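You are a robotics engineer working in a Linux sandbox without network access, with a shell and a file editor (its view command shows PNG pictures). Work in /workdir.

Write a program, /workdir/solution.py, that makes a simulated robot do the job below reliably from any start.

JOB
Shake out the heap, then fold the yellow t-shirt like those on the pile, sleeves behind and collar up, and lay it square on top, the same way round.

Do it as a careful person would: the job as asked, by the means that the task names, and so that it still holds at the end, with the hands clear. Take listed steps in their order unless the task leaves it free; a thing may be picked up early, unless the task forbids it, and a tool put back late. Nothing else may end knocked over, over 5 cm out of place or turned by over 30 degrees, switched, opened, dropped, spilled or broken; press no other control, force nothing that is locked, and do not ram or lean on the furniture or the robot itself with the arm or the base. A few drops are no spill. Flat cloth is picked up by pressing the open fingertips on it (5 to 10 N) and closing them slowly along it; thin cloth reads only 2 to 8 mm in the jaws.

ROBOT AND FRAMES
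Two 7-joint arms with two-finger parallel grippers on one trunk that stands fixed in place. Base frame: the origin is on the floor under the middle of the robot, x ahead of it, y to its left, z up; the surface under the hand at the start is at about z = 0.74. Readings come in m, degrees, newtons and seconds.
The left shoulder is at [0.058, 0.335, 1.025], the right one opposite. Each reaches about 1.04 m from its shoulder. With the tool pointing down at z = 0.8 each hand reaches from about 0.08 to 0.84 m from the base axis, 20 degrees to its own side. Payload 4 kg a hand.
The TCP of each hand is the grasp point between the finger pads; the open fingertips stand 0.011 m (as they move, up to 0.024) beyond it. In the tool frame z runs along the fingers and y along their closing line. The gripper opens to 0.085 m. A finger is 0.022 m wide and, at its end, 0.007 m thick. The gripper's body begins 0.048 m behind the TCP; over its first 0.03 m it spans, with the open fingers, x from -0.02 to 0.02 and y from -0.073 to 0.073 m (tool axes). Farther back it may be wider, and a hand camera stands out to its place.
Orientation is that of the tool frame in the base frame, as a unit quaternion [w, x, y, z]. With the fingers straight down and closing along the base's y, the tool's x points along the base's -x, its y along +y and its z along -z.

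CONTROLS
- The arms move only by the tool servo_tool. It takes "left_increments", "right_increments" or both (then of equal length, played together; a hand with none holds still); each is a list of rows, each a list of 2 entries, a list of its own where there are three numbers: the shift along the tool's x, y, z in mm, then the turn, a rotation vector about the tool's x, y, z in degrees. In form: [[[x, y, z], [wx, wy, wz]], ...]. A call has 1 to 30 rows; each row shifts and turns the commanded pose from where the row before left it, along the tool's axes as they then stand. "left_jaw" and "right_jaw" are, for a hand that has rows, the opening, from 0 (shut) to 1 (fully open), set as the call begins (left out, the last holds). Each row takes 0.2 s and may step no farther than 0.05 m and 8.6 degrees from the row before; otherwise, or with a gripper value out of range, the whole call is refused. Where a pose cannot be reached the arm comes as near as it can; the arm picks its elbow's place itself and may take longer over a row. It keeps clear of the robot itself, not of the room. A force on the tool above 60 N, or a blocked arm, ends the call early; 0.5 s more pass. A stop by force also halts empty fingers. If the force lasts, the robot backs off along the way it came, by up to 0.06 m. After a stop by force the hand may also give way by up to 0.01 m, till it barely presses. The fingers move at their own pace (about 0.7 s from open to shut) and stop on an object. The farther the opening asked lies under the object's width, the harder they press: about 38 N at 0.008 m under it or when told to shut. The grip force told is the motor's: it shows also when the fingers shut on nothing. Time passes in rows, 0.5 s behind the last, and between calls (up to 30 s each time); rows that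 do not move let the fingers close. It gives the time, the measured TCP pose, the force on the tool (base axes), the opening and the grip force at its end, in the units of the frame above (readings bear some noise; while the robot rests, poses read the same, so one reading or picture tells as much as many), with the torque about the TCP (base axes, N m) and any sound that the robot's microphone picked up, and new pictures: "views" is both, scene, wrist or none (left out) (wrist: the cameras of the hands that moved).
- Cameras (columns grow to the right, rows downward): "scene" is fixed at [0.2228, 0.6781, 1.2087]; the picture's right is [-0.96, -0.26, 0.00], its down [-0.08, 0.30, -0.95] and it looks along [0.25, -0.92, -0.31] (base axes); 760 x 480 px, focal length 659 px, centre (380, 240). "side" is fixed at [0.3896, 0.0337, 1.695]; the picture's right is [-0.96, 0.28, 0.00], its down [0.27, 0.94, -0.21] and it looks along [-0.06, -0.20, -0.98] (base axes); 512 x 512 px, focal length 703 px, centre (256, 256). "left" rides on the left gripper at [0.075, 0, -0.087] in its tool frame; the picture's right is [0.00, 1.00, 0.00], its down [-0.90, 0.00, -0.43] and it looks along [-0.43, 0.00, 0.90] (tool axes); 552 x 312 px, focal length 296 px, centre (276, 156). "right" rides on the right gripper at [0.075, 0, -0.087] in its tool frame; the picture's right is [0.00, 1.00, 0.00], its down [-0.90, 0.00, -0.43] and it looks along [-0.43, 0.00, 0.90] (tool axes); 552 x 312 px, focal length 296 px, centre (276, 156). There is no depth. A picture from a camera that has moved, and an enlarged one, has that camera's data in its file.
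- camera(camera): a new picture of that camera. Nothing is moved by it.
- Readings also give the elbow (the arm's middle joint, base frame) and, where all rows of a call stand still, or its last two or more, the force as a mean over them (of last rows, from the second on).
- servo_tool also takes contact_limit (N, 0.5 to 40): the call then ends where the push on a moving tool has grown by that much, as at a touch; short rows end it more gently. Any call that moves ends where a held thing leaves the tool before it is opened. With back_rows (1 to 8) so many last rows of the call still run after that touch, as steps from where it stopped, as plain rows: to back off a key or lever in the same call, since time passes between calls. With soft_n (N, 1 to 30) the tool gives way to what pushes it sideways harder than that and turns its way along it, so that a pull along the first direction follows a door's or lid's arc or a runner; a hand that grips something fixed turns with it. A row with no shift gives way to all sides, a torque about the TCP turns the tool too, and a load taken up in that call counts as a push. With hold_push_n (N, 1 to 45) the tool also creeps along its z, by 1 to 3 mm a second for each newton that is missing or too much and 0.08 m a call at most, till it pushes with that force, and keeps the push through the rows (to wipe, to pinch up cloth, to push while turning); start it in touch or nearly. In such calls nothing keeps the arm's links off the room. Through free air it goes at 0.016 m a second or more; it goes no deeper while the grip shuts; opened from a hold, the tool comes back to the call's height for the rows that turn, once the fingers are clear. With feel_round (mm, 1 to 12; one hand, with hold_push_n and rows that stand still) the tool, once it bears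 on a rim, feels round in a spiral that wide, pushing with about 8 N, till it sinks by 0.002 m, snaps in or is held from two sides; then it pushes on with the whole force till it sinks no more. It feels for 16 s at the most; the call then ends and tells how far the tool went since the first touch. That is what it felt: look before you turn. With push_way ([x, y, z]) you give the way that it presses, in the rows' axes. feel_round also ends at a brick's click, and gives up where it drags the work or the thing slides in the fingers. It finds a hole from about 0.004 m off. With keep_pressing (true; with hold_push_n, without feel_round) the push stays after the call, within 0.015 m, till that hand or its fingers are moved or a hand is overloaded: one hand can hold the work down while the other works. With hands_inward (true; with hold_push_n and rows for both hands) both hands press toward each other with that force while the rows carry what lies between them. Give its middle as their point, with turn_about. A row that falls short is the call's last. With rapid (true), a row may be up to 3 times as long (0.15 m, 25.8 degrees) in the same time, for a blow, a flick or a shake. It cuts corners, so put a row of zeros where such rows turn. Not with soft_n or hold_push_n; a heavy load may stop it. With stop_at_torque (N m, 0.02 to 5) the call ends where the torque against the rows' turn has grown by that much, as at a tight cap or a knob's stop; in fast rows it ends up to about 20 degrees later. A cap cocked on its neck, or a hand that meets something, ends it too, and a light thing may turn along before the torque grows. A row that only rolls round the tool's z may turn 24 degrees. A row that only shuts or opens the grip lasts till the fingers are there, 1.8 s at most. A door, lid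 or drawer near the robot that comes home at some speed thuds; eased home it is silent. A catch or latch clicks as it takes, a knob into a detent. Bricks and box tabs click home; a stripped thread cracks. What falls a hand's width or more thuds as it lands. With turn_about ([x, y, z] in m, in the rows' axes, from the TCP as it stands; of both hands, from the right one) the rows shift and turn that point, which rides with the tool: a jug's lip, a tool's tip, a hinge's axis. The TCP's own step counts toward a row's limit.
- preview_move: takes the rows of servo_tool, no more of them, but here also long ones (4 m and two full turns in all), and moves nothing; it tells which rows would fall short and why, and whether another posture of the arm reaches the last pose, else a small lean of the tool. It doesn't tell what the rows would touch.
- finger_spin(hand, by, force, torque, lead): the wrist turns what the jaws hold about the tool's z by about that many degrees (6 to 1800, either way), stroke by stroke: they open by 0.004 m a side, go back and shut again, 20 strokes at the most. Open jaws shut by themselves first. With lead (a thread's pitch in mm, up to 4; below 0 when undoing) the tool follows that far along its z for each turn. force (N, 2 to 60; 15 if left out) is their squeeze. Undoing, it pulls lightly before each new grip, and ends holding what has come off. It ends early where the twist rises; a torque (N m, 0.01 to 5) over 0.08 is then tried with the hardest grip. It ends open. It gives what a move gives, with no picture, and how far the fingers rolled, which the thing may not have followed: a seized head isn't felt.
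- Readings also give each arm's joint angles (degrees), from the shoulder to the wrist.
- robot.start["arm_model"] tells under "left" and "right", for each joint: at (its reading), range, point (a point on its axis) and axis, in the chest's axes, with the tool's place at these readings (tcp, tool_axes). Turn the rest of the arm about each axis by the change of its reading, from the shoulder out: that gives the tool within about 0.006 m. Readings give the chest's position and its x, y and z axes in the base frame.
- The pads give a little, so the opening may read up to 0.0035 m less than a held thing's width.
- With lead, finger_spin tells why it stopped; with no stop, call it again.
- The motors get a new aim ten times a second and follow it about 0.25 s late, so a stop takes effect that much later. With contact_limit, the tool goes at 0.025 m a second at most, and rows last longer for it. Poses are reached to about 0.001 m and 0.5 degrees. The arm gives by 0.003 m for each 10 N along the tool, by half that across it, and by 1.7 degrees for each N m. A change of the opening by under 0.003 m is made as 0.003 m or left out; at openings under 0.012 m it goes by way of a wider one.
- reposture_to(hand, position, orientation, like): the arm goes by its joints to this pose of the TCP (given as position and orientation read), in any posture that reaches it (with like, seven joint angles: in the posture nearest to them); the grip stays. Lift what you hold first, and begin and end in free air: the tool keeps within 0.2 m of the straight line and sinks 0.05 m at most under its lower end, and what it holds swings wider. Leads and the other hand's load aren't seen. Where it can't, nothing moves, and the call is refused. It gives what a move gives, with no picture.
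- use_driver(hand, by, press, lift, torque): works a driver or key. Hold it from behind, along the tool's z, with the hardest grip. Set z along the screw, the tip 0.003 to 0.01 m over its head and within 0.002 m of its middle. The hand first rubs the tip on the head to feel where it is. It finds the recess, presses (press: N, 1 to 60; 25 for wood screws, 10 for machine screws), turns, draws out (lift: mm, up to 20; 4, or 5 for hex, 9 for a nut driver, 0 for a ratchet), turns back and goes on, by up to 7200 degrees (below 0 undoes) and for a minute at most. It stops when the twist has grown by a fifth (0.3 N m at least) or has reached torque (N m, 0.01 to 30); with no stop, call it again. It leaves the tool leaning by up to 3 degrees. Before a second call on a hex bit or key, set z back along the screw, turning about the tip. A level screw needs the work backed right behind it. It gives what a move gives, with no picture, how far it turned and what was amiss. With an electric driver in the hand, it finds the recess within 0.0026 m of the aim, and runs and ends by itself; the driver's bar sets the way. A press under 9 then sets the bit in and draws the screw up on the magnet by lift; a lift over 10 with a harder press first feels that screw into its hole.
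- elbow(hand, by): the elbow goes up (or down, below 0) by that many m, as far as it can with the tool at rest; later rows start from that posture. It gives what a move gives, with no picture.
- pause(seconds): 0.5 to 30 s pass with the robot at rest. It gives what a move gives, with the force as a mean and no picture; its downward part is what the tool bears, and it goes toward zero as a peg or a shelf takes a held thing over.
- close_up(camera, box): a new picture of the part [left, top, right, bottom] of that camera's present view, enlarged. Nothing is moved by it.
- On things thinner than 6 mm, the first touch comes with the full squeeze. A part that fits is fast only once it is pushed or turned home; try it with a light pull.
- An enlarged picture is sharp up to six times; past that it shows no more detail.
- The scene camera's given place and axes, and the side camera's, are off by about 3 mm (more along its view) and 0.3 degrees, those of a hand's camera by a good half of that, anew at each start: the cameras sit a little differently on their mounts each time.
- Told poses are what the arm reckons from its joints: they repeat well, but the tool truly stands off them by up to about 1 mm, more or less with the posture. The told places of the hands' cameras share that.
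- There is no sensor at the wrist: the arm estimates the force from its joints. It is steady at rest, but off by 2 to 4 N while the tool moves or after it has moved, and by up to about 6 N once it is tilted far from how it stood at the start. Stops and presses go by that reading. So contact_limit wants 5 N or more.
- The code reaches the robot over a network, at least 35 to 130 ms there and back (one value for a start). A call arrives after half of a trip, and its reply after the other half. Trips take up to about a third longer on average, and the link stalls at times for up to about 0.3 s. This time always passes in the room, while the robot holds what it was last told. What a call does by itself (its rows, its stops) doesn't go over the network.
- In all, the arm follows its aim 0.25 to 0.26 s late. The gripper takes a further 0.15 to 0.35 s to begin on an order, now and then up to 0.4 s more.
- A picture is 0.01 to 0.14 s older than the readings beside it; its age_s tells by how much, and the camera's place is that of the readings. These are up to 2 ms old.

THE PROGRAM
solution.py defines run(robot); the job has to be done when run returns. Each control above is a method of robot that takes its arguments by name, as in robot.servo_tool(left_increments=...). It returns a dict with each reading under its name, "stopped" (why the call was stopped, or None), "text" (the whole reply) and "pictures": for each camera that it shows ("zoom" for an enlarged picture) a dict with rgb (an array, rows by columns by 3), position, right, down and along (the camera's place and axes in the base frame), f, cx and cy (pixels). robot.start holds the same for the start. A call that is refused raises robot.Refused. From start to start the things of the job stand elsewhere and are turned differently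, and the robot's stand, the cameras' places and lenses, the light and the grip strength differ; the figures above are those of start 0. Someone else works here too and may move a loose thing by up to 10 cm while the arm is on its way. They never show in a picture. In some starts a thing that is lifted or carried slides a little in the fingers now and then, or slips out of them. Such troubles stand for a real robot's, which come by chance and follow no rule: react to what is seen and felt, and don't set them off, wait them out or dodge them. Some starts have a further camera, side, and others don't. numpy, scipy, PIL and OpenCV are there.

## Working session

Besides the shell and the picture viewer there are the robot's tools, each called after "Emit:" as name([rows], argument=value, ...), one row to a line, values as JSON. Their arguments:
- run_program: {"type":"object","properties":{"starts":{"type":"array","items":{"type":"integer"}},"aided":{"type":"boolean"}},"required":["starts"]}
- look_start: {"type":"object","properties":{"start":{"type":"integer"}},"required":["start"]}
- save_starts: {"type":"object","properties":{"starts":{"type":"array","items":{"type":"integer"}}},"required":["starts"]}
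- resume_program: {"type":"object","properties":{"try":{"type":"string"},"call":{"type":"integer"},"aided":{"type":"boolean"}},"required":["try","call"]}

Start 0 reads:
clock: 0.0
left_position: [0.4889, 0.2373, 1.0249]
left_orientation: [-0.001, 0.0, 1.0, -0.001]
left_contact_force: [0.0, 0.0, 0.0]
left_ft_torque: [0.0, 0.0, 0.0]
left_width: 0.0851
left_grasp_force: 0.0
left_joint angles: [-23.3, 28.5, -55.6, 85.9, 23.6, 78.0, 146.0]
left_elbow: [0.2369, 0.4152, 1.3971]
right_position: [0.4782, -0.2585, 1.0603]
right_orientation: [0.0, 0.0, 1.0, 0.0]
right_contact_force: [0.0, 0.0, 0.0]
right_ft_torque: [0.0, 0.0, 0.0]
right_width: 0.0851
right_grasp_force: 0.1
right_joint angles: [-31.1, 28.2, -64.9, 83.6, 25.4, 84.2, 146.3]
right_elbow: [0.221, -0.438, 1.3979]
chest position: [0.0001, -0.0001, 1.0248]
chest axes: [[1.0, 0.0004, 0.0], [-0.0004, 1.0, 0.0], [0.0, 0.0, 1.0]]
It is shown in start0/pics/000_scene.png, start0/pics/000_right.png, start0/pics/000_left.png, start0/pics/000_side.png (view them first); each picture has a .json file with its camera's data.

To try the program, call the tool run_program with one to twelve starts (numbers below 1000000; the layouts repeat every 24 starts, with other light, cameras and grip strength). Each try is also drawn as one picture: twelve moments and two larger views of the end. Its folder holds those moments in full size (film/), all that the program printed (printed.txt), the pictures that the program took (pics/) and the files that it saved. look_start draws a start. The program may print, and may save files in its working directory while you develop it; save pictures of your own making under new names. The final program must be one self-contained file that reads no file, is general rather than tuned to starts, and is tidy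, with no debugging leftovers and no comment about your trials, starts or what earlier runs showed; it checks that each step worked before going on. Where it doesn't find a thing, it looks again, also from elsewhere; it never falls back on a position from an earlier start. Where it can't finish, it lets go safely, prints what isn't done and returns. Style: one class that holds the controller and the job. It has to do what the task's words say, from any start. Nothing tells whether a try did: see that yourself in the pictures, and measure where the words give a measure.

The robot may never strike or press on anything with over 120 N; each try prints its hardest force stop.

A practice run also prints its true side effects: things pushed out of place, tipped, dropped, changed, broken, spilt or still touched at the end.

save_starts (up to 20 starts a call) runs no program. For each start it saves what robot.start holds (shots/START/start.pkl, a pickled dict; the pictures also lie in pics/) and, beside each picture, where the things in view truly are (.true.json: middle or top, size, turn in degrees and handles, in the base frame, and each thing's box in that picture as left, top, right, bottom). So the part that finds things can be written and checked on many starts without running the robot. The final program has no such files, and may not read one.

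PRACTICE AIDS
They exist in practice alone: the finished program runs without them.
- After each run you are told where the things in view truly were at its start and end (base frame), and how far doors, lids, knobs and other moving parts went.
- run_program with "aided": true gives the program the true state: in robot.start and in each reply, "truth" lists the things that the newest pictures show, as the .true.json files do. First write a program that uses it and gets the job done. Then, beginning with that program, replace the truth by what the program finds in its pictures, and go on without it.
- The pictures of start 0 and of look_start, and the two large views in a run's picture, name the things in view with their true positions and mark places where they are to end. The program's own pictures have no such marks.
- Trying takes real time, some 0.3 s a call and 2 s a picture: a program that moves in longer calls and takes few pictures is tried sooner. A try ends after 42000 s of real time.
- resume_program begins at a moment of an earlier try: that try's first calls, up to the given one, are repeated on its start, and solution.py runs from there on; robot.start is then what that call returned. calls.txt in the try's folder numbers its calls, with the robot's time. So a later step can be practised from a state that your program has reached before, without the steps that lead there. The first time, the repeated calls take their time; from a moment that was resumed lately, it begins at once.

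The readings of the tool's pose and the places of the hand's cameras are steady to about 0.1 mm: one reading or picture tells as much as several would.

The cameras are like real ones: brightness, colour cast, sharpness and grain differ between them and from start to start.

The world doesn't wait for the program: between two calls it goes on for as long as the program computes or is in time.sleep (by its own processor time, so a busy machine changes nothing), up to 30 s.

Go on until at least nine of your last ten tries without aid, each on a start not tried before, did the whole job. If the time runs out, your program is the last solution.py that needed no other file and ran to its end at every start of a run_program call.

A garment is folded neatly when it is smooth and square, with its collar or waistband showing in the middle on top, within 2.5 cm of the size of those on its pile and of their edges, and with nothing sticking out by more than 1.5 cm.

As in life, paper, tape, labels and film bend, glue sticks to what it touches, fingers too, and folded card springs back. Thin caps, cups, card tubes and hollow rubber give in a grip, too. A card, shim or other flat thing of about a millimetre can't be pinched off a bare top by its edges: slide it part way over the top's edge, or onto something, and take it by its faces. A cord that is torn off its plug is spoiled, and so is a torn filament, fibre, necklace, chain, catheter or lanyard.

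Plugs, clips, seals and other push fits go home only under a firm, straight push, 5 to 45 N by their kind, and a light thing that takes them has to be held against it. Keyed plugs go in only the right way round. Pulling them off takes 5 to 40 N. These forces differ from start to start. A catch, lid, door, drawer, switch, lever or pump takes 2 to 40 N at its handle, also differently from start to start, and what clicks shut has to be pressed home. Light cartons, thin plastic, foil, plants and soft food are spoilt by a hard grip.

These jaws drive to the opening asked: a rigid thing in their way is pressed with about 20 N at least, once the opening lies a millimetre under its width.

```bash
cd /workdir; ls -laR . | head -50; cat start0/pics/*.json; nproc; free -g; python3 -V; pip list 2>/dev/null
```

```text
.:
total 16
drwxr-xr-x  4 agent agent 4096 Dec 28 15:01 .
drwxr-xr-x 22 root  root  4096 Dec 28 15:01 ..
drwxr-xr-x  2 agent agent 4096 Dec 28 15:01 pics
drwxr-xr-x  3 agent agent 4096 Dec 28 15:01 start0

./pics:
total 8
drwxr-xr-x 2 agent agent 4096 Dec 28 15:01 .
drwxr-xr-x 4 agent agent 4096 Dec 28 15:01 ..

./start0:
total 12
drwxr-xr-x 3 agent agent 4096 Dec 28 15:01 .
drwxr-xr-x 4 agent agent 4096 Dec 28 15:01 ..
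drwxr-xr-x 2 agent agent 4096 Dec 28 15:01 pics

./start0/pics:
total 1332
drwxr-xr-x 2 agent agent   4096 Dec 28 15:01 .
drwxr-xr-x 3 agent agent   4096 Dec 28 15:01 ..
-rw-r--r-- 1 agent agent    196 Jan  1  1970 000_left.json
-rw-r--r-- 1 agent agent 219494 Jan  1  1970 000_left.png
-rw-r--r-- 1 agent agent    194 Jan  1  1970 000_right.json
-rw-r--r-- 1 agent agent 217174 Jan  1  1970 000_right.png
-rw-r--r-- 1 agent agent    195 Jan  1  1970 000_scene.json
-rw-r--r-- 1 agent agent 505496 Jan  1  1970 000_scene.png
-rw-r--r-- 1 agent agent    196 Jan  1  1970 000_side.json
-rw-r--r-- 1 agent agent 387495 Jan  1  1970 000_side.png
{"position": [0.4136, 0.237, 1.1118], "right": [-0.0004, 1.0, -0.0023], "down": [0.9027, 0.0014, 0.4303], "along": [0.4303, -0.0018, -0.9027], "f": 296.0, "cx": 276.0, "cy": 156.0, "age_s": 0.022}{"position": [0.4028, -0.2583, 1.1474], "right": [0.0001, 1.0, -0.0003], "down": [0.9022, 0.0, 0.4314], "along": [0.4314, -0.0003, -0.9022], "f": 296.0, "cx": 276.0, "cy": 156.0, "age_s": 0.044}{"position": [0.2228, 0.6781, 1.2087], "right": [-0.9648, -0.2631, 0.0], "down": [-0.0821, 0.3011, -0.95], "along": [0.25, -0.9166, -0.3121], "f": 659.4, "cx": 380.0, "cy": 240.0, "age_s": 0.033}{"position": [0.3896, 0.0337, 1.695], "right": [-0.9599, 0.2803, 0.0], "down": [0.274, 0.9383, -0.2108], "along": [-0.0591, -0.2024, -0.9775], "f": 703.4, "cx": 256.0, "cy": 256.0, "age_s": 0.026}2
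               total        used        free      shared  buff/cache   available
Mem:               3           0           3           0           0           3
Swap:              0           0           0
Python 3.13.15
```

View /workdir/start0/pics/000_scene.png

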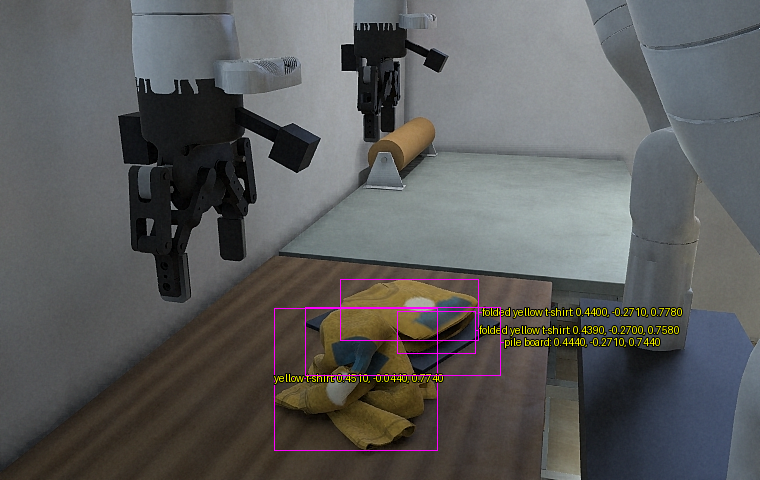

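View /workdir/start0/pics/000_side.png

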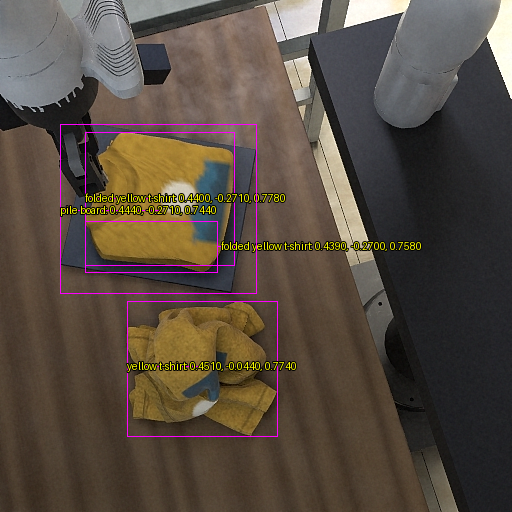

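View /workdir/start0/pics/000_left.png

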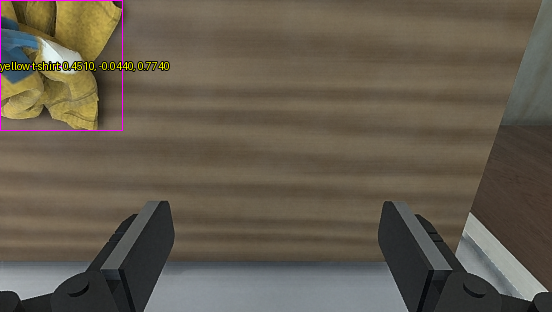

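View /workdir/start0/pics/000_right.png

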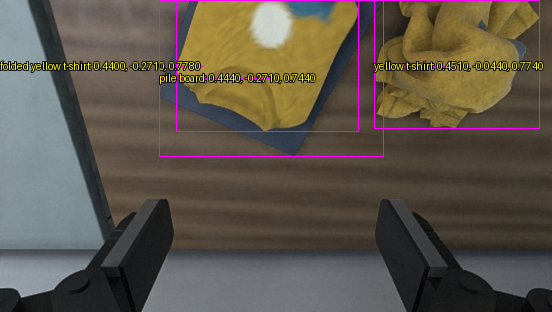

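Emit:
save_starts(starts=[0,1,2,3,4,5,6,7,8,9,10,11])

```text
shots/0: start.pkl, pics/000_scene.true.json, pics/000_right.true.json, pics/000_left.true.json, pics/000_side.true.json
shots/1: start.pkl, pics/000_scene.true.json, pics/000_right.true.json, pics/000_left.true.json, pics/000_side.true.json
shots/2: start.pkl, pics/000_scene.true.json, pics/000_right.true.json, pics/000_left.true.json, pics/000_side.true.json
shots/3: start.pkl, pics/000_scene.true.json, pics/000_right.true.json, pics/000_left.true.json, pics/000_side.true.json
shots/4: start.pkl, pics/000_scene.true.json, pics/000_right.true.json, pics/000_left.true.json, pics/000_side.true.json
shots/5: start.pkl, pics/000_scene.true.json, pics/000_right.true.json, pics/000_left.true.json, pics/000_side.true.json
shots/6: start.pkl, pics/000_scene.true.json, pics/000_right.true.json, pics/000_left.true.json, pics/000_side.true.json
shots/7: start.pkl, pics/000_scene.true.json, pics/000_right.true.json, pics/000_left.true.json, pics/000_side.true.json
shots/8: start.pkl, pics/000_scene.true.json, pics/000_right.true.json, pics/000_left.true.json, pics/000_side.true.json
shots/9: start.pkl, pics/000_scene.true.json, pics/000_right.true.json, pics/000_left.true.json, pics/000_side.true.json
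shots/10: start.pkl, pics/000_scene.true.json, pics/000_right.true.json, pics/000_left.true.json, pics/000_side.true.json
shots/11: start.pkl, pics/000_scene.true.json, pics/000_right.true.json, pics/000_left.true.json, pics/000_side.true.json
```

```bash
cd /workdir; python3 -c "
import numpy, scipy, cv2, PIL; print(numpy.__version__, scipy.__version__, cv2.__version__, PIL.__version__)
import pkgutil; print([m.name for m in pkgutil.iter_modules() if 'site-packages' in str(m.module_finder)])"; which gcc g++ cc clang; lscpu | head -30; df -h /workdir
```

```text
2.3.5 1.16.1 4.12.0 12.3.0
['OpenGL', 'PIL', 'absl', 'etils', 'fsspec', 'glfw', 'importlib_resources', 'mujoco', 'numpy', 'scipy', 'typing_extensions', 'zipp']
Filesystem      Size  Used Avail Use% Mounted on
/dev/vda        252G  1.4G   80G   2% /which: no gcc in (/usr/local/sbin:/usr/local/bin:/usr/sbin:/usr/bin:/sbin:/bin)
which: no g++ in (/usr/local/sbin:/usr/local/bin:/usr/sbin:/usr/bin:/sbin:/bin)
which: no cc in (/usr/local/sbin:/usr/local/bin:/usr/sbin:/usr/bin:/sbin:/bin)
which: no clang in (/usr/local/sbin:/usr/local/bin:/usr/sbin:/usr/bin:/sbin:/bin)
bash: lscpu: command not found
```

```bash
cd /workdir; mkdir -p v; python3 -c "
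import pickle, json, numpy as np, cv2
for cam in ['side','scene']:
    ims=[]
    for i in range(12):
        s=pickle.load(open(f'shots/{i}/start.pkl','rb'))
        p=s['pictures'][cam]
        ims.append(cv2.resize(p['rgb'],(480,int(480*p['rgb'].shape[0]/p['rgb'].shape[1]))))
        print(i,cam,p['rgb'].shape,p['position'],p['along'],p['f'])
    h=max(i.shape[0] for i in ims)
    ims=[np.pad(i,((0,h-i.shape[0]),(0,0),(0,0))) for i in ims]
    im=np.vstack([np.hstack(ims[r*4:r*4+4]) for r in range(3)])
    cv2.imwrite(f'v/{cam}.png',im[...,::-1])
for i in range(12):
    print(i)
    t=json.load(open(f'shots/{i}/pics/000_side.true.json'))
    for o in (t if isinstance(t,list) else t.values()): print('  ',o)
"
```

```text
0 side (512, 512, 3) [0.3896 0.0337 1.695 ] [-0.0591 -0.2024 -0.9775] 703.4
1 side (512, 512, 3) [0.2078 0.0335 1.6292] [ 0.2291 -0.137  -0.9637] 703.4
2 side (512, 512, 3) [0.415  0.0538 1.6338] [ 0.1085 -0.1964 -0.9745] 703.4
3 side (512, 512, 3) [ 0.4178 -0.0953  1.634 ] [ 0.0985  0.2352 -0.9669] 703.4
4 side (512, 512, 3) [0.3988 0.0563 1.6241] [ 0.1596 -0.1239 -0.9794] 703.4
5 side (512, 512, 3) [ 0.7021 -0.2435  1.6275] [-0.2917  0.0254 -0.9562] 703.4
6 side (512, 512, 3) [ 0.1655 -0.1631  1.605 ] [ 0.3745  0.1531 -0.9145] 703.4
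7 side (512, 512, 3) [0.6875 0.0633 1.5882] [-0.3028  0.0476 -0.9519] 703.4
8 side (512, 512, 3) [0.565  0.1017 1.636 ] [-0.1312 -0.1995 -0.9711] 703.4
9 side (512, 512, 3) [0.2218 0.0399 1.6289] [ 0.3083 -0.2253 -0.9242] 703.4
10 side (512, 512, 3) [0.2566 0.0414 1.6313] [ 0.2538 -0.0031 -0.9673] 610.6
11 side (512, 512, 3) [ 0.1225 -0.0078  1.5996] [ 0.3916  0.0022 -0.9201] 693.4
0 scene (480, 760, 3) [0.2228 0.6781 1.2087] [ 0.25   -0.9166 -0.3121] 659.4
1 scene (480, 760, 3) [0.1797 0.6897 1.0903] [ 0.317  -0.9347 -0.1606] 659.4
2 scene (480, 760, 3) [0.1095 0.5825 1.0638] [ 0.5425 -0.8274 -0.1452] 659.4
3 scene (480, 760, 3) [0.089  0.544  1.0999] [ 0.5782 -0.7895 -0.2059] 659.4
4 scene (480, 760, 3) [0.2002 0.5444 1.183 ] [ 0.4594 -0.8207 -0.3396] 659.4
5 scene (480, 760, 3) [0.6918 0.436  1.1415] [-0.3196 -0.9134 -0.2522] 659.4
6 scene (480, 760, 3) [0.0978 0.5939 1.0528] [ 0.4057 -0.9035 -0.1382] 659.4
7 scene (480, 760, 3) [-0.0024  0.8147  1.3339] [ 0.495  -0.7883 -0.3655] 659.4
8 scene (480, 760, 3) [0.0577 0.5411 1.1016] [ 0.6302 -0.7525 -0.191 ] 659.4
9 scene (480, 760, 3) [0.5738 0.5373 1.2148] [-0.2576 -0.8924 -0.3704] 659.4
10 scene (480, 760, 3) [ 0.6132 -0.5855  1.1328] [-0.308   0.914  -0.2642] 659.4
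11 scene (480, 760, 3) [ 0.6643 -0.591   1.1245] [-0.4495  0.8576 -0.2499] 659.4
0
   0.0
   [{'name': 'yellow t-shirt', 'centre': [0.451, -0.044, 0.774], 'corners': [[0.359, -0.098, 0.744], [0.527, -0.116, 0.752], [0.549, 0.002, 0.742], [0.407, 0.065, 0.745]], 'top_z': 0.854, 'own_corners': [[0.349, -0.066, 0.742], [0.444, -0.076, 0.741], [0.528, -0.104, 0.743], [0.415, 0.053, 0.741]], 'lies_open': 0.23, 'neck': [0.549, -0.001, 0.751], 'box': [127, 301, 277, 436]}, {'name': 'folded yellow t-shirt', 'centre': [0.44, -0.271, 0.778], 'size': [0.18, 0.199, 0.02], 'yaw': -115.0, 'tilt': 0, 'foot_top_z': [0.768, 0.789], 'box': [85, 132, 234, 265]}, {'name': 'folded yellow t-shirt', 'centre': [0.439, -0.27, 0.758], 'size': [0.18, 0.199, 0.02], 'yaw': -116.0, 'tilt': 0, 'foot_top_z': [0.745, 0.77], 'box': [85, 221, 217, 272]}, {'name': 'pile board', 'centre': [0.444, -0.271, 0.744], 'size': [0.21, 0.24, 0.008], 'yaw': -116.0, 'tilt': 0, 'foot_top_z': [0.74, 0.748], 'box': [60, 124, 256, 293]}]
1
   0.0
   [{'name': 'yellow t-shirt', 'centre': [0.535, -0.056, 0.774], 'corners': [[0.438, -0.1, 0.744], [0.603, -0.136, 0.752], [0.637, -0.021, 0.742], [0.503, 0.057, 0.745]], 'top_z': 0.854, 'own_corners': [[0.431, -0.067, 0.742], [0.524, -0.087, 0.741], [0.605, -0.124, 0.743], [0.509, 0.044, 0.741]], 'lies_open': 0.23, 'neck': [0.637, -0.024, 0.751], 'box': [129, 129, 262, 279]}, {'name': 'folded yellow t-shirt', 'centre': [0.409, -0.268, 0.778], 'size': [0.18, 0.199, 0.02], 'yaw': -68.0, 'tilt': 0, 'foot_top_z': [0.768, 0.789], 'box': [301, 117, 473, 275]}, {'name': 'folded yellow t-shirt', 'centre': [0.41, -0.261, 0.758], 'size': [0.18, 0.199, 0.02], 'yaw': -70.0, 'tilt': 0, 'foot_top_z': [0.745, 0.77], 'box': [296, 129, 406, 280]}, {'name': 'pile board', 'centre': [0.411, -0.265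, 0.744], 'size': [0.21, 0.24, 0.008], 'yaw': -69.0, 'tilt': 0, 'foot_top_z': [0.74, 0.748], 'box': [256, 103, 493, 313]}]
2
   0.0
   [{'name': 'yellow t-shirt', 'centre': [0.604, 0.017, 0.774], 'corners': [[0.513, -0.04, 0.744], [0.682, -0.053, 0.752], [0.7, 0.066, 0.742], [0.556, 0.125, 0.745]], 'top_z': 0.854, 'own_corners': [[0.503, -0.008, 0.742], [0.597, -0.015, 0.741], [0.682, -0.041, 0.743], [0.564, 0.113, 0.741]], 'lies_open': 0.23, 'neck': [0.7, 0.063, 0.751], 'box': [54, 241, 223, 413]}, {'name': 'folded yellow t-shirt', 'centre': [0.489, -0.303, 0.778], 'size': [0.18, 0.199, 0.02], 'yaw': -78.0, 'tilt': 0, 'foot_top_z': [0.768, 0.789], 'box': [258, 83, 417, 217]}, {'name': 'folded yellow t-shirt', 'centre': [0.492, -0.296, 0.758], 'size': [0.18, 0.199, 0.02], 'yaw': -79.0, 'tilt': 0, 'foot_top_z': [0.745, 0.77], 'box': [254, 97, 386, 224]}, {'name': 'pile board', 'centre': [0.492, -0.3, 0.744], 'size': [0.21, 0.24, 0.008], 'yaw': -78.0, 'tilt': 0, 'foot_top_z': [0.74, 0.748], 'box': [224, 59, 438, 250]}]
3
   0.0
   [{'name': 'yellow t-shirt', 'centre': [0.531, 0.027, 0.774], 'corners': [[0.436, -0.022, 0.744], [0.603, -0.049, 0.752], [0.631, 0.068, 0.742], [0.492, 0.138, 0.745]], 'top_z': 0.854, 'own_corners': [[0.428, 0.01, 0.742], [0.522, -0.005, 0.741], [0.604, -0.037, 0.743], [0.499, 0.125, 0.741]], 'lies_open': 0.23, 'neck': [0.63, 0.065, 0.751], 'box': [216, 248, 379, 385]}, {'name': 'folded yellow t-shirt', 'centre': [0.631, -0.268, 0.778], 'size': [0.18, 0.199, 0.02], 'yaw': -111.0, 'tilt': 0, 'foot_top_z': [0.768, 0.789], 'box': [401, 432, 512, 512]}, {'name': 'folded yellow t-shirt', 'centre': [0.631, -0.268, 0.758], 'size': [0.18, 0.199, 0.02], 'yaw': -113.0, 'tilt': 0, 'foot_top_z': [0.745, 0.77], 'box': [400, 430, 512, 487]}, {'name': 'pile board',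 'centre': [0.635, -0.268, 0.744], 'size': [0.21, 0.24, 0.008], 'yaw': -112.0, 'tilt': 0, 'foot_top_z': [0.74, 0.748], 'box': [375, 416, 512, 492]}]
4
   0.0
   [{'name': 'yellow t-shirt', 'centre': [0.555, 0.062, 0.774], 'corners': [[0.449, 0.051, 0.744], [0.595, -0.034, 0.752], [0.663, 0.064, 0.742], [0.56, 0.18, 0.745]], 'top_z': 0.854, 'own_corners': [[0.453, 0.084, 0.742], [0.535, 0.036, 0.741], [0.601, -0.024, 0.743], [0.561, 0.166, 0.741]], 'lies_open': 0.23, 'neck': [0.662, 0.062, 0.751], 'box': [96, 233, 241, 391]}, {'name': 'folded yellow t-shirt', 'centre': [0.566, -0.266, 0.778], 'size': [0.18, 0.199, 0.02], 'yaw': -95.0, 'tilt': 0, 'foot_top_z': [0.768, 0.789], 'box': [291, 61, 466, 226]}, {'name': 'folded yellow t-shirt', 'centre': [0.569, -0.263, 0.758], 'size': [0.18, 0.199, 0.02], 'yaw': -96.0, 'tilt': 0, 'foot_top_z': [0.745, 0.77], 'box': [287, 101, 373, 229]}, {'name': 'pile board', 'centre': [0.57, -0.264, 0.744], 'size': [0.21, 0.24, 0.008], 'yaw': -95.0, 'tilt': 0, 'foot_top_z': [0.74, 0.748], 'box': [253, 37, 486, 264]}]
5
   0.0
   [{'name': 'yellow t-shirt', 'centre': [0.652, -0.287, 0.774], 'corners': [[0.564, -0.348, 0.744], [0.734, -0.352, 0.752], [0.745, -0.233, 0.742], [0.598, -0.182, 0.745]], 'top_z': 0.854, 'own_corners': [[0.552, -0.317, 0.742], [0.647, -0.319, 0.741], [0.733, -0.34, 0.743], [0.607, -0.194, 0.741]], 'lies_open': 0.22, 'neck': [0.745, -0.235, 0.751], 'box': [152, 346, 297, 512]}, {'name': 'folded yellow t-shirt', 'centre': [0.624, -0.517, 0.778], 'size': [0.18, 0.199, 0.02], 'yaw': -77.0, 'tilt': 0, 'foot_top_z': [0.768, 0.789], 'box': [0, 333, 103, 512]}, {'name': 'folded yellow t-shirt', 'centre': [0.626, -0.51, 0.758], 'size': [0.18, 0.199, 0.02], 'yaw': -79.0, 'tilt': 0, 'foot_top_z': [0.745, 0.77], 'box': [1, 339, 109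, 512]}, {'name': 'pile board', 'centre': [0.627, -0.515, 0.744], 'size': [0.21, 0.24, 0.008], 'yaw': -78.0, 'tilt': 0, 'foot_top_z': [0.74, 0.748], 'box': [0, 310, 136, 512]}]
6
   0.0
   [{'name': 'yellow t-shirt', 'centre': [0.513, 0.025, 0.774], 'corners': [[0.449, 0.124, 0.745], [0.432, -0.045, 0.744], [0.601, -0.031, 0.752], [0.6, 0.089, 0.742]], 'top_z': 0.854, 'own_corners': [[0.417, -0.015, 0.742], [0.511, -0.008, 0.741], [0.599, -0.02, 0.743], [0.459, 0.114, 0.741]], 'lies_open': 0.23, 'neck': [0.6, 0.086, 0.751], 'box': [137, 179, 287, 323]}, {'name': 'folded yellow t-shirt', 'centre': [0.457, -0.295, 0.778], 'size': [0.18, 0.199, 0.02], 'yaw': -97.0, 'tilt': 0, 'foot_top_z': [0.768, 0.789], 'box': [360, 287, 512, 466]}, {'name': 'folded yellow t-shirt', 'centre': [0.459, -0.293, 0.758], 'size': [0.18, 0.199, 0.02], 'yaw': -98.0, 'tilt': 0, 'foot_top_z': [0.745, 0.77], 'box': [356, 295, 474, 465]}, {'name': 'pile board', 'centre': [0.46, -0.294, 0.744], 'size': [0.21, 0.24, 0.008], 'yaw': -97.0, 'tilt': 0, 'foot_top_z': [0.74, 0.748], 'box': [324, 257, 512, 503]}]
7
   0.0
   [{'name': 'yellow t-shirt', 'centre': [0.578, 0.077, 0.774], 'corners': [[0.472, 0.066, 0.744], [0.618, -0.019, 0.752], [0.686, 0.079, 0.742], [0.583, 0.195, 0.745]], 'top_z': 0.854, 'own_corners': [[0.476, 0.099, 0.742], [0.558, 0.051, 0.741], [0.623, -0.009, 0.743], [0.585, 0.181, 0.741]], 'lies_open': 0.23, 'neck': [0.685, 0.077, 0.751], 'box': [179, 298, 355, 479]}, {'name': 'folded yellow t-shirt', 'centre': [0.592, -0.201, 0.778], 'size': [0.18, 0.199, 0.02], 'yaw': -105.0, 'tilt': 0, 'foot_top_z': [0.768, 0.789], 'box': [0, 345, 97, 512]}, {'name': 'folded yellow t-shirt', 'centre': [0.594, -0.2, 0.758], 'size': [0.18, 0.199, 0.02], 'yaw': -106.0, 'tilt': 0, 'foot_top_z': [0.745, 0.77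], 'box': [62, 367, 105, 512]}, {'name': 'pile board', 'centre': [0.596, -0.2, 0.744], 'size': [0.21, 0.24, 0.008], 'yaw': -105.0, 'tilt': 0, 'foot_top_z': [0.74, 0.748], 'box': [0, 331, 129, 512]}]
8
   0.0
   [{'name': 'yellow t-shirt', 'centre': [0.622, 0.042, 0.774], 'corners': [[0.531, -0.014, 0.744], [0.699, -0.028, 0.752], [0.719, 0.09, 0.742], [0.575, 0.15, 0.745]], 'top_z': 0.854, 'own_corners': [[0.52, 0.018, 0.742], [0.615, 0.01, 0.741], [0.7, -0.016, 0.743], [0.583, 0.138, 0.741]], 'lies_open': 0.22, 'neck': [0.718, 0.087, 0.751], 'box': [106, 334, 282, 493]}, {'name': 'folded yellow t-shirt', 'centre': [0.582, -0.26, 0.778], 'size': [0.18, 0.199, 0.02], 'yaw': -100.0, 'tilt': 0, 'foot_top_z': [0.768, 0.789], 'box': [7, 116, 175, 274]}, {'name': 'folded yellow t-shirt', 'centre': [0.584, -0.259, 0.758], 'size': [0.18, 0.199, 0.02], 'yaw': -101.0, 'tilt': 0, 'foot_top_z': [0.745, 0.77], 'box': [12, 196, 175, 281]}, {'name': 'pile board', 'centre': [0.586, -0.259, 0.744], 'size': [0.21, 0.24, 0.008], 'yaw': -100.0, 'tilt': 0, 'foot_top_z': [0.74, 0.748], 'box': [0, 110, 206, 311]}]
9
   0.0
   [{'name': 'yellow t-shirt', 'centre': [0.501, -0.099, 0.774], 'corners': [[0.405, -0.147, 0.744], [0.572, -0.176, 0.752], [0.601, -0.059, 0.742], [0.463, 0.013, 0.745]], 'top_z': 0.854, 'own_corners': [[0.398, -0.115, 0.742], [0.491, -0.131, 0.741], [0.573, -0.164, 0.743], [0.47, 0.0, 0.741]], 'lies_open': 0.23, 'neck': [0.601, -0.062, 0.751], 'box': [149, 224, 290, 380]}, {'name': 'folded yellow t-shirt', 'centre': [0.648, -0.341, 0.778], 'size': [0.18, 0.199, 0.02], 'yaw': -70.0, 'tilt': 0, 'foot_top_z': [0.768, 0.789], 'box': [223, 52, 377, 186]}, {'name': 'folded yellow t-shirt', 'centre': [0.649, -0.334, 0.758], 'size': [0.18, 0.199, 0.02], 'yaw': -71.0, 'tilt': 0, 'foot_top_z':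 [0.745, 0.77], 'box': [220, 111, 358, 194]}, {'name': 'pile board', 'centre': [0.651, -0.338, 0.744], 'size': [0.21, 0.24, 0.008], 'yaw': -71.0, 'tilt': 0, 'foot_top_z': [0.74, 0.748], 'box': [184, 42, 398, 224]}]
10
   0.0
   [{'name': 'yellow t-shirt', 'centre': [0.474, 0.029, 0.774], 'corners': [[0.37, 0.003, 0.744], [0.527, -0.061, 0.752], [0.581, 0.046, 0.742], [0.461, 0.146, 0.745]], 'top_z': 0.854, 'own_corners': [[0.37, 0.036, 0.742], [0.458, 0.0, 0.741], [0.531, -0.05, 0.743], [0.465, 0.132, 0.741]], 'lies_open': 0.23, 'neck': [0.58, 0.044, 0.751], 'box': [184, 196, 322, 334]}, {'name': 'folded yellow t-shirt', 'centre': [0.629, -0.23, 0.778], 'size': [0.18, 0.199, 0.02], 'yaw': -80.0, 'tilt': 0, 'foot_top_z': [0.768, 0.789], 'box': [367, 96, 477, 221]}, {'name': 'folded yellow t-shirt', 'centre': [0.632, -0.224, 0.758], 'size': [0.18, 0.199, 0.02], 'yaw': -81.0, 'tilt': 0, 'foot_top_z': [0.745, 0.77], 'box': [363, 110, 479, 224]}, {'name': 'pile board', 'centre': [0.632, -0.228, 0.744], 'size': [0.21, 0.24, 0.008], 'yaw': -80.0, 'tilt': 0, 'foot_top_z': [0.74, 0.748], 'box': [344, 84, 484, 248]}]
11
   0.0
   [{'name': 'yellow t-shirt', 'centre': [0.443, 0.011, 0.774], 'corners': [[0.344, -0.028, 0.744], [0.507, -0.072, 0.752], [0.547, 0.041, 0.742], [0.417, 0.126, 0.745]], 'top_z': 0.854, 'own_corners': [[0.339, 0.005, 0.742], [0.431, -0.02, 0.741], [0.51, -0.06, 0.743], [0.422, 0.112, 0.741]], 'lies_open': 0.23, 'neck': [0.546, 0.038, 0.751], 'box': [155, 215, 307, 366]}, {'name': 'folded yellow t-shirt', 'centre': [0.588, -0.276, 0.778], 'size': [0.18, 0.199, 0.02], 'yaw': -123.0, 'tilt': 0, 'foot_top_z': [0.768, 0.789], 'box': [375, 119, 512, 259]}, {'name': 'folded yellow t-shirt', 'centre': [0.586, -0.272, 0.758], 'size': [0.18, 0.199, 0.02], 'yaw': -124.0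, 'tilt': 0, 'foot_top_z': [0.745, 0.77], 'box': [371, 170, 475, 262]}, {'name': 'pile board', 'centre': [0.592, -0.276, 0.744], 'size': [0.21, 0.24, 0.008], 'yaw': -124.0, 'tilt': 0, 'foot_top_z': [0.74, 0.748], 'box': [342, 130, 512, 296]}]
```

View /workdir/v/side.png

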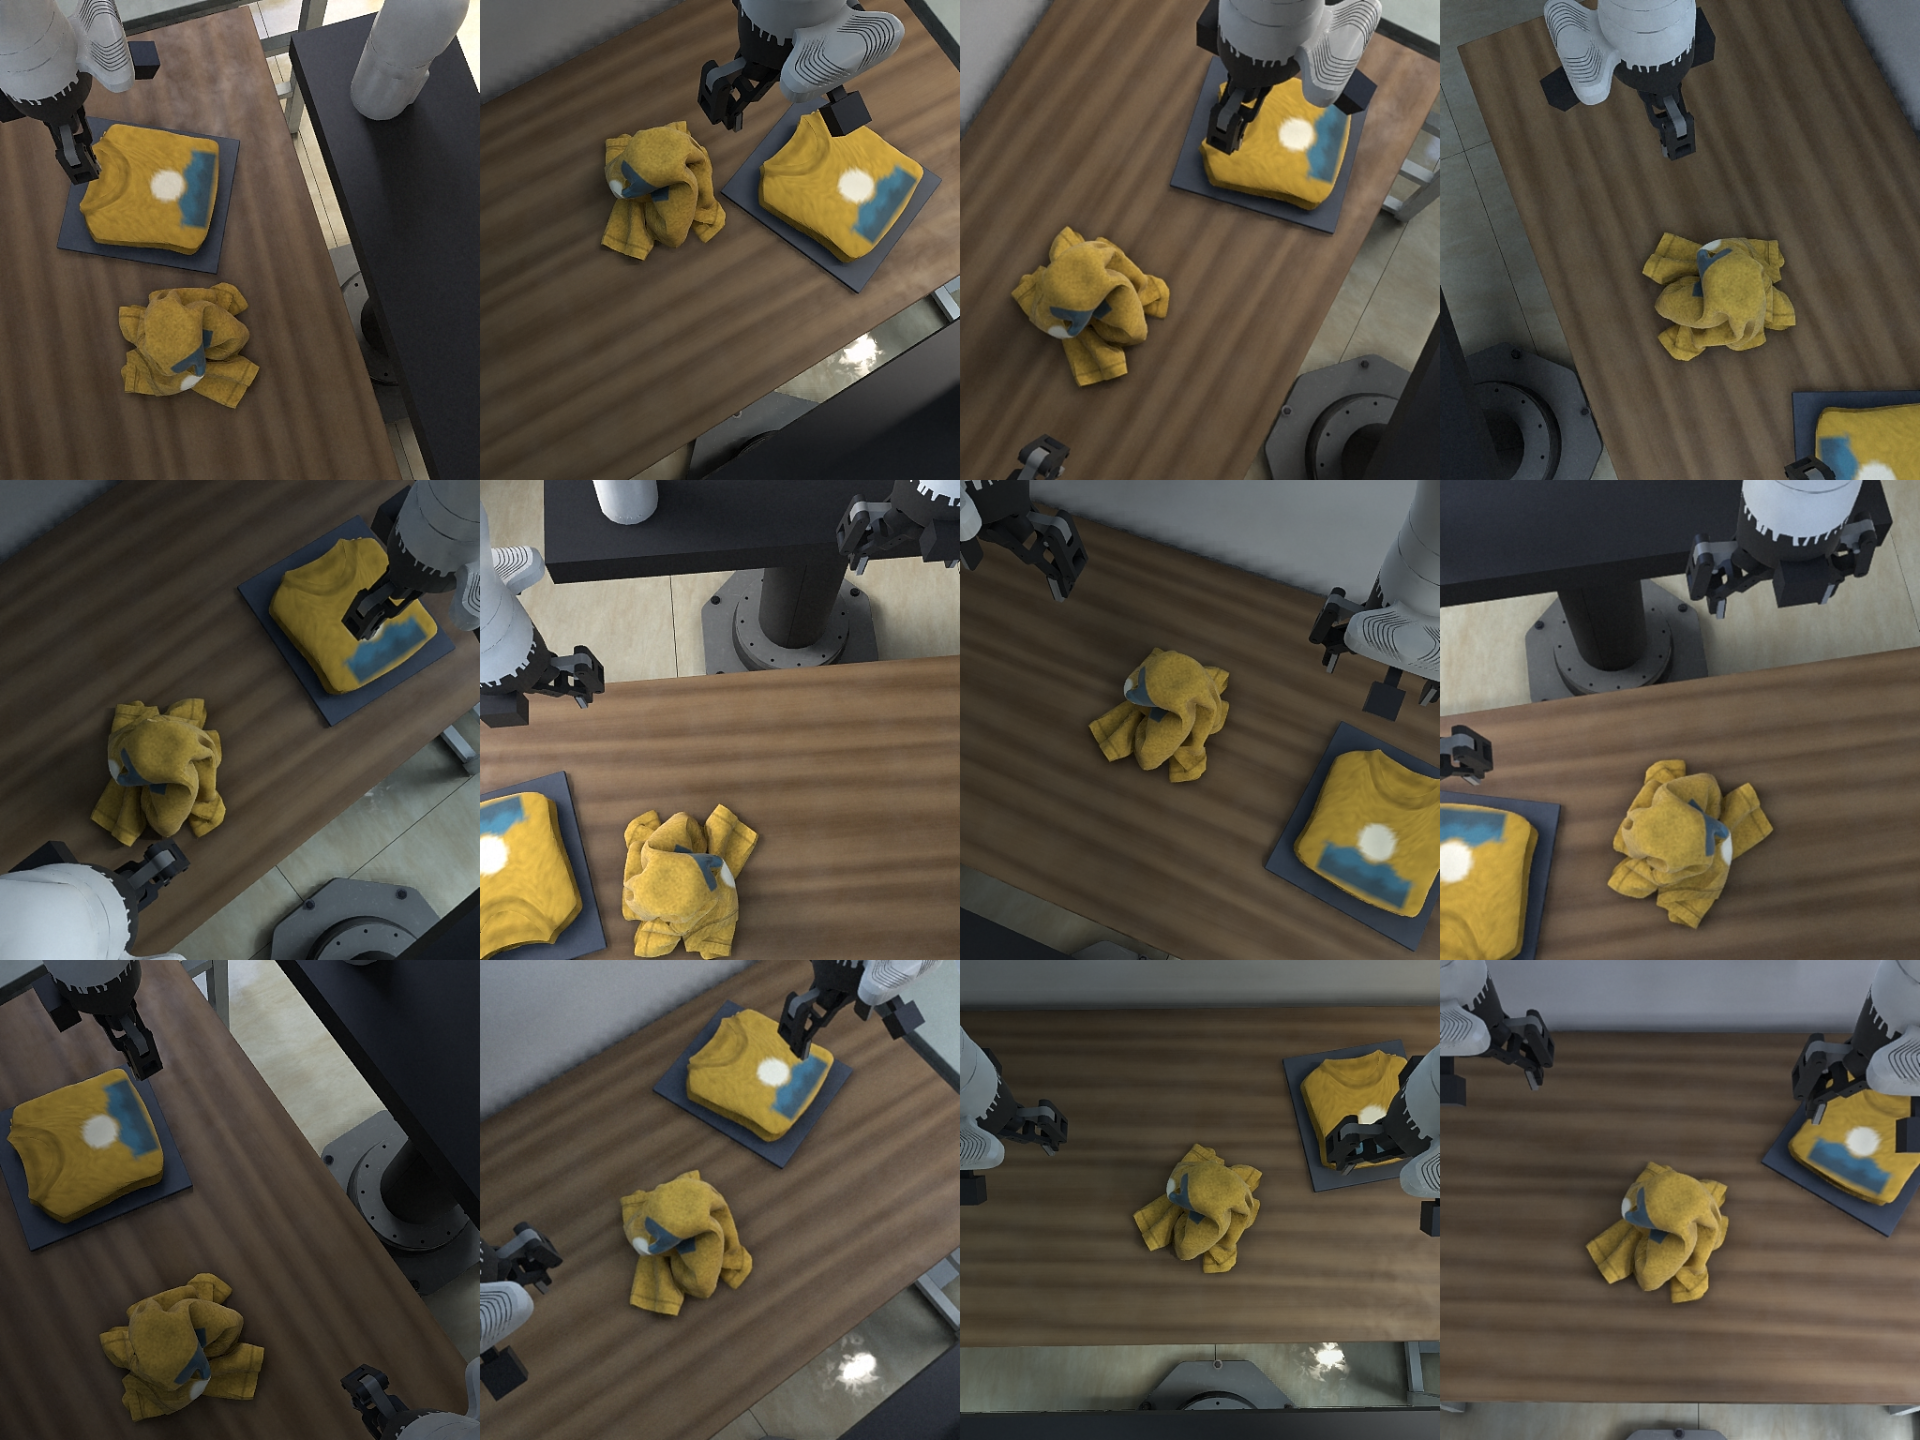

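View /workdir/v/scene.png

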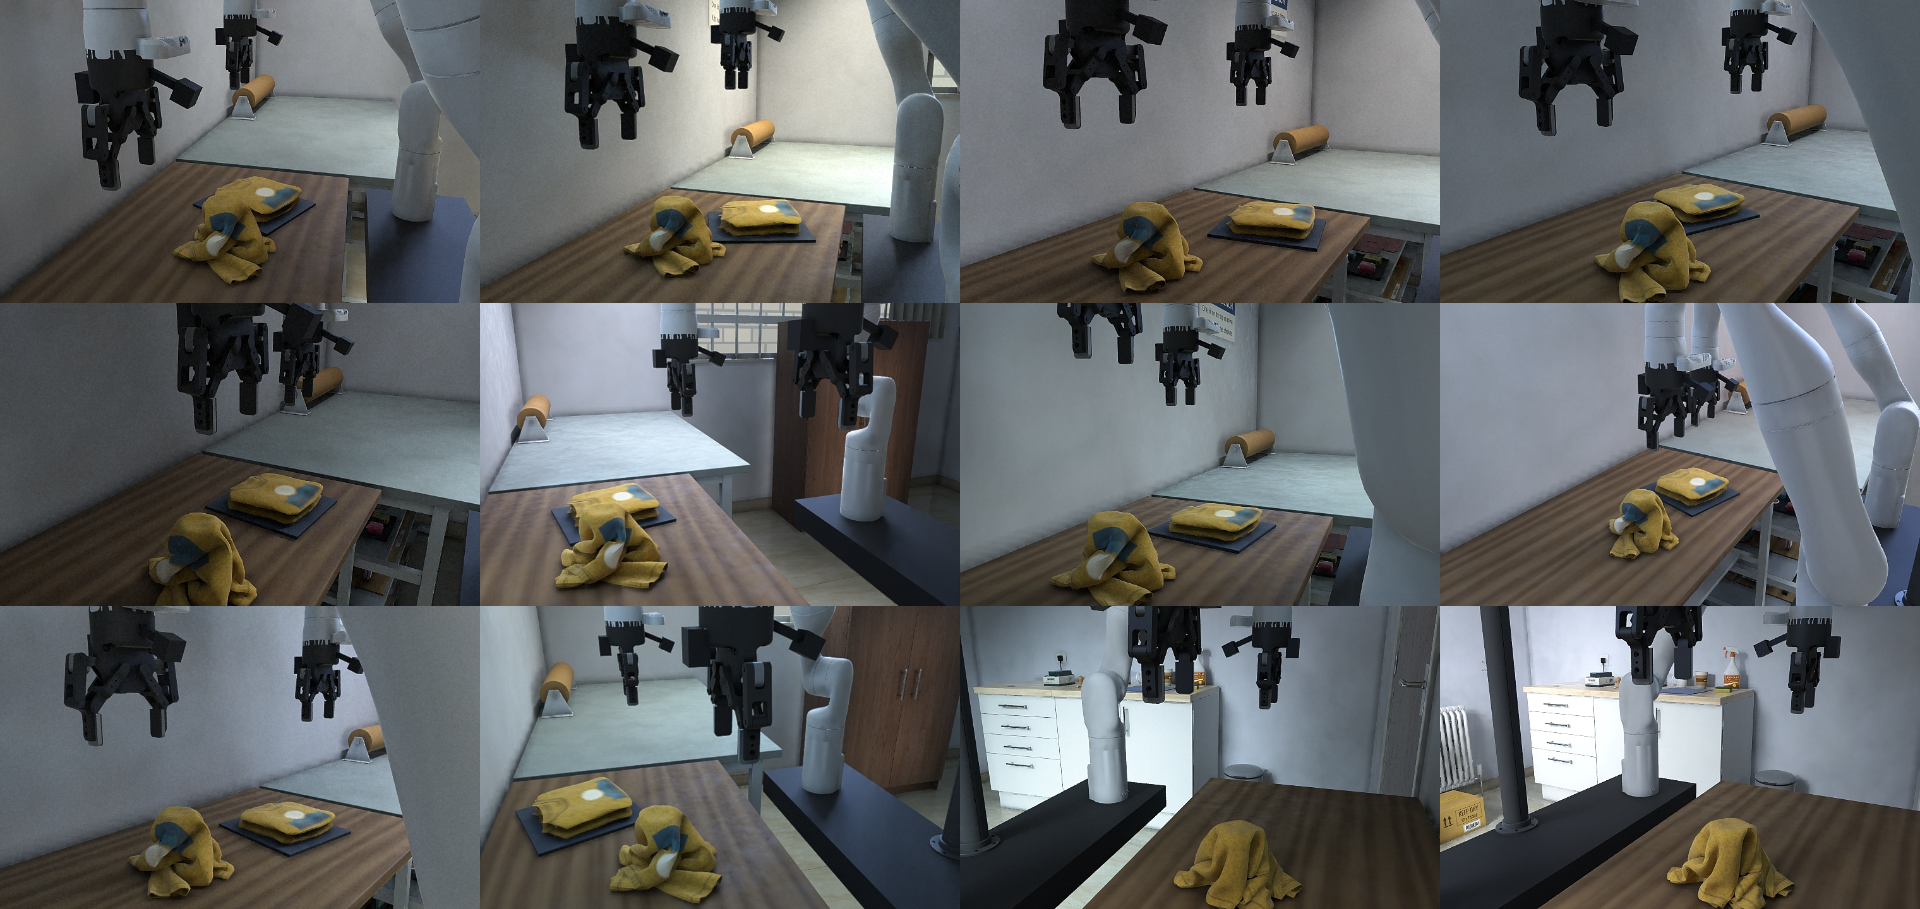

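Emit:
save_starts(starts=[12,13,14,15,16,17,18,19,20,21,22,23,24,25,100,1001,54321,777777])

```text
shots/12: start.pkl, pics/000_scene.true.json, pics/000_right.true.json, pics/000_left.true.json, pics/000_side.true.json
shots/13: start.pkl, pics/000_scene.true.json, pics/000_right.true.json, pics/000_left.true.json, pics/000_side.true.json
shots/14: start.pkl, pics/000_scene.true.json, pics/000_right.true.json, pics/000_left.true.json, pics/000_side.true.json
shots/15: start.pkl, pics/000_scene.true.json, pics/000_right.true.json, pics/000_left.true.json, pics/000_side.true.json
shots/16: start.pkl, pics/000_scene.true.json, pics/000_right.true.json, pics/000_left.true.json, pics/000_side.true.json
shots/17: start.pkl, pics/000_scene.true.json, pics/000_right.true.json, pics/000_left.true.json, pics/000_side.true.json
shots/18: start.pkl, pics/000_scene.true.json, pics/000_right.true.json, pics/000_left.true.json, pics/000_side.true.json
shots/19: start.pkl, pics/000_scene.true.json, pics/000_right.true.json, pics/000_left.true.json, pics/000_side.true.json
shots/20: start.pkl, pics/000_scene.true.json, pics/000_right.true.json, pics/000_left.true.json, pics/000_side.true.json
shots/21: start.pkl, pics/000_scene.true.json, pics/000_right.true.json, pics/000_left.true.json, pics/000_side.true.json
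shots/22: start.pkl, pics/000_scene.true.json, pics/000_right.true.json, pics/000_left.true.json, pics/000_side.true.json
shots/23: start.pkl, pics/000_scene.true.json, pics/000_right.true.json, pics/000_left.true.json, pics/000_side.true.json
shots/24: start.pkl, pics/000_scene.true.json, pics/000_right.true.json, pics/000_left.true.json, pics/000_side.true.json
shots/25: start.pkl, pics/000_scene.true.json, pics/000_right.true.json, pics/000_left.true.json, pics/000_side.true.json
shots/100: start.pkl, pics/000_scene.true.json, pics/000_right.true.json, pics/000_left.true.json, pics/000_side.true.json
shots/1001: start.pkl, pics/000_scene.true.json, pics/000_right.true.json, pics/000_left.true.json, pics/000_side.true.json
shots/54321: start.pkl, pics/000_scene.true.json, pics/000_right.true.json, pics/000_left.true.json, pics/000_side.true.json
shots/777777: start.pkl, pics/000_scene.true.json, pics/000_right.true.json, pics/000_left.true.json, pics/000_side.true.json
```

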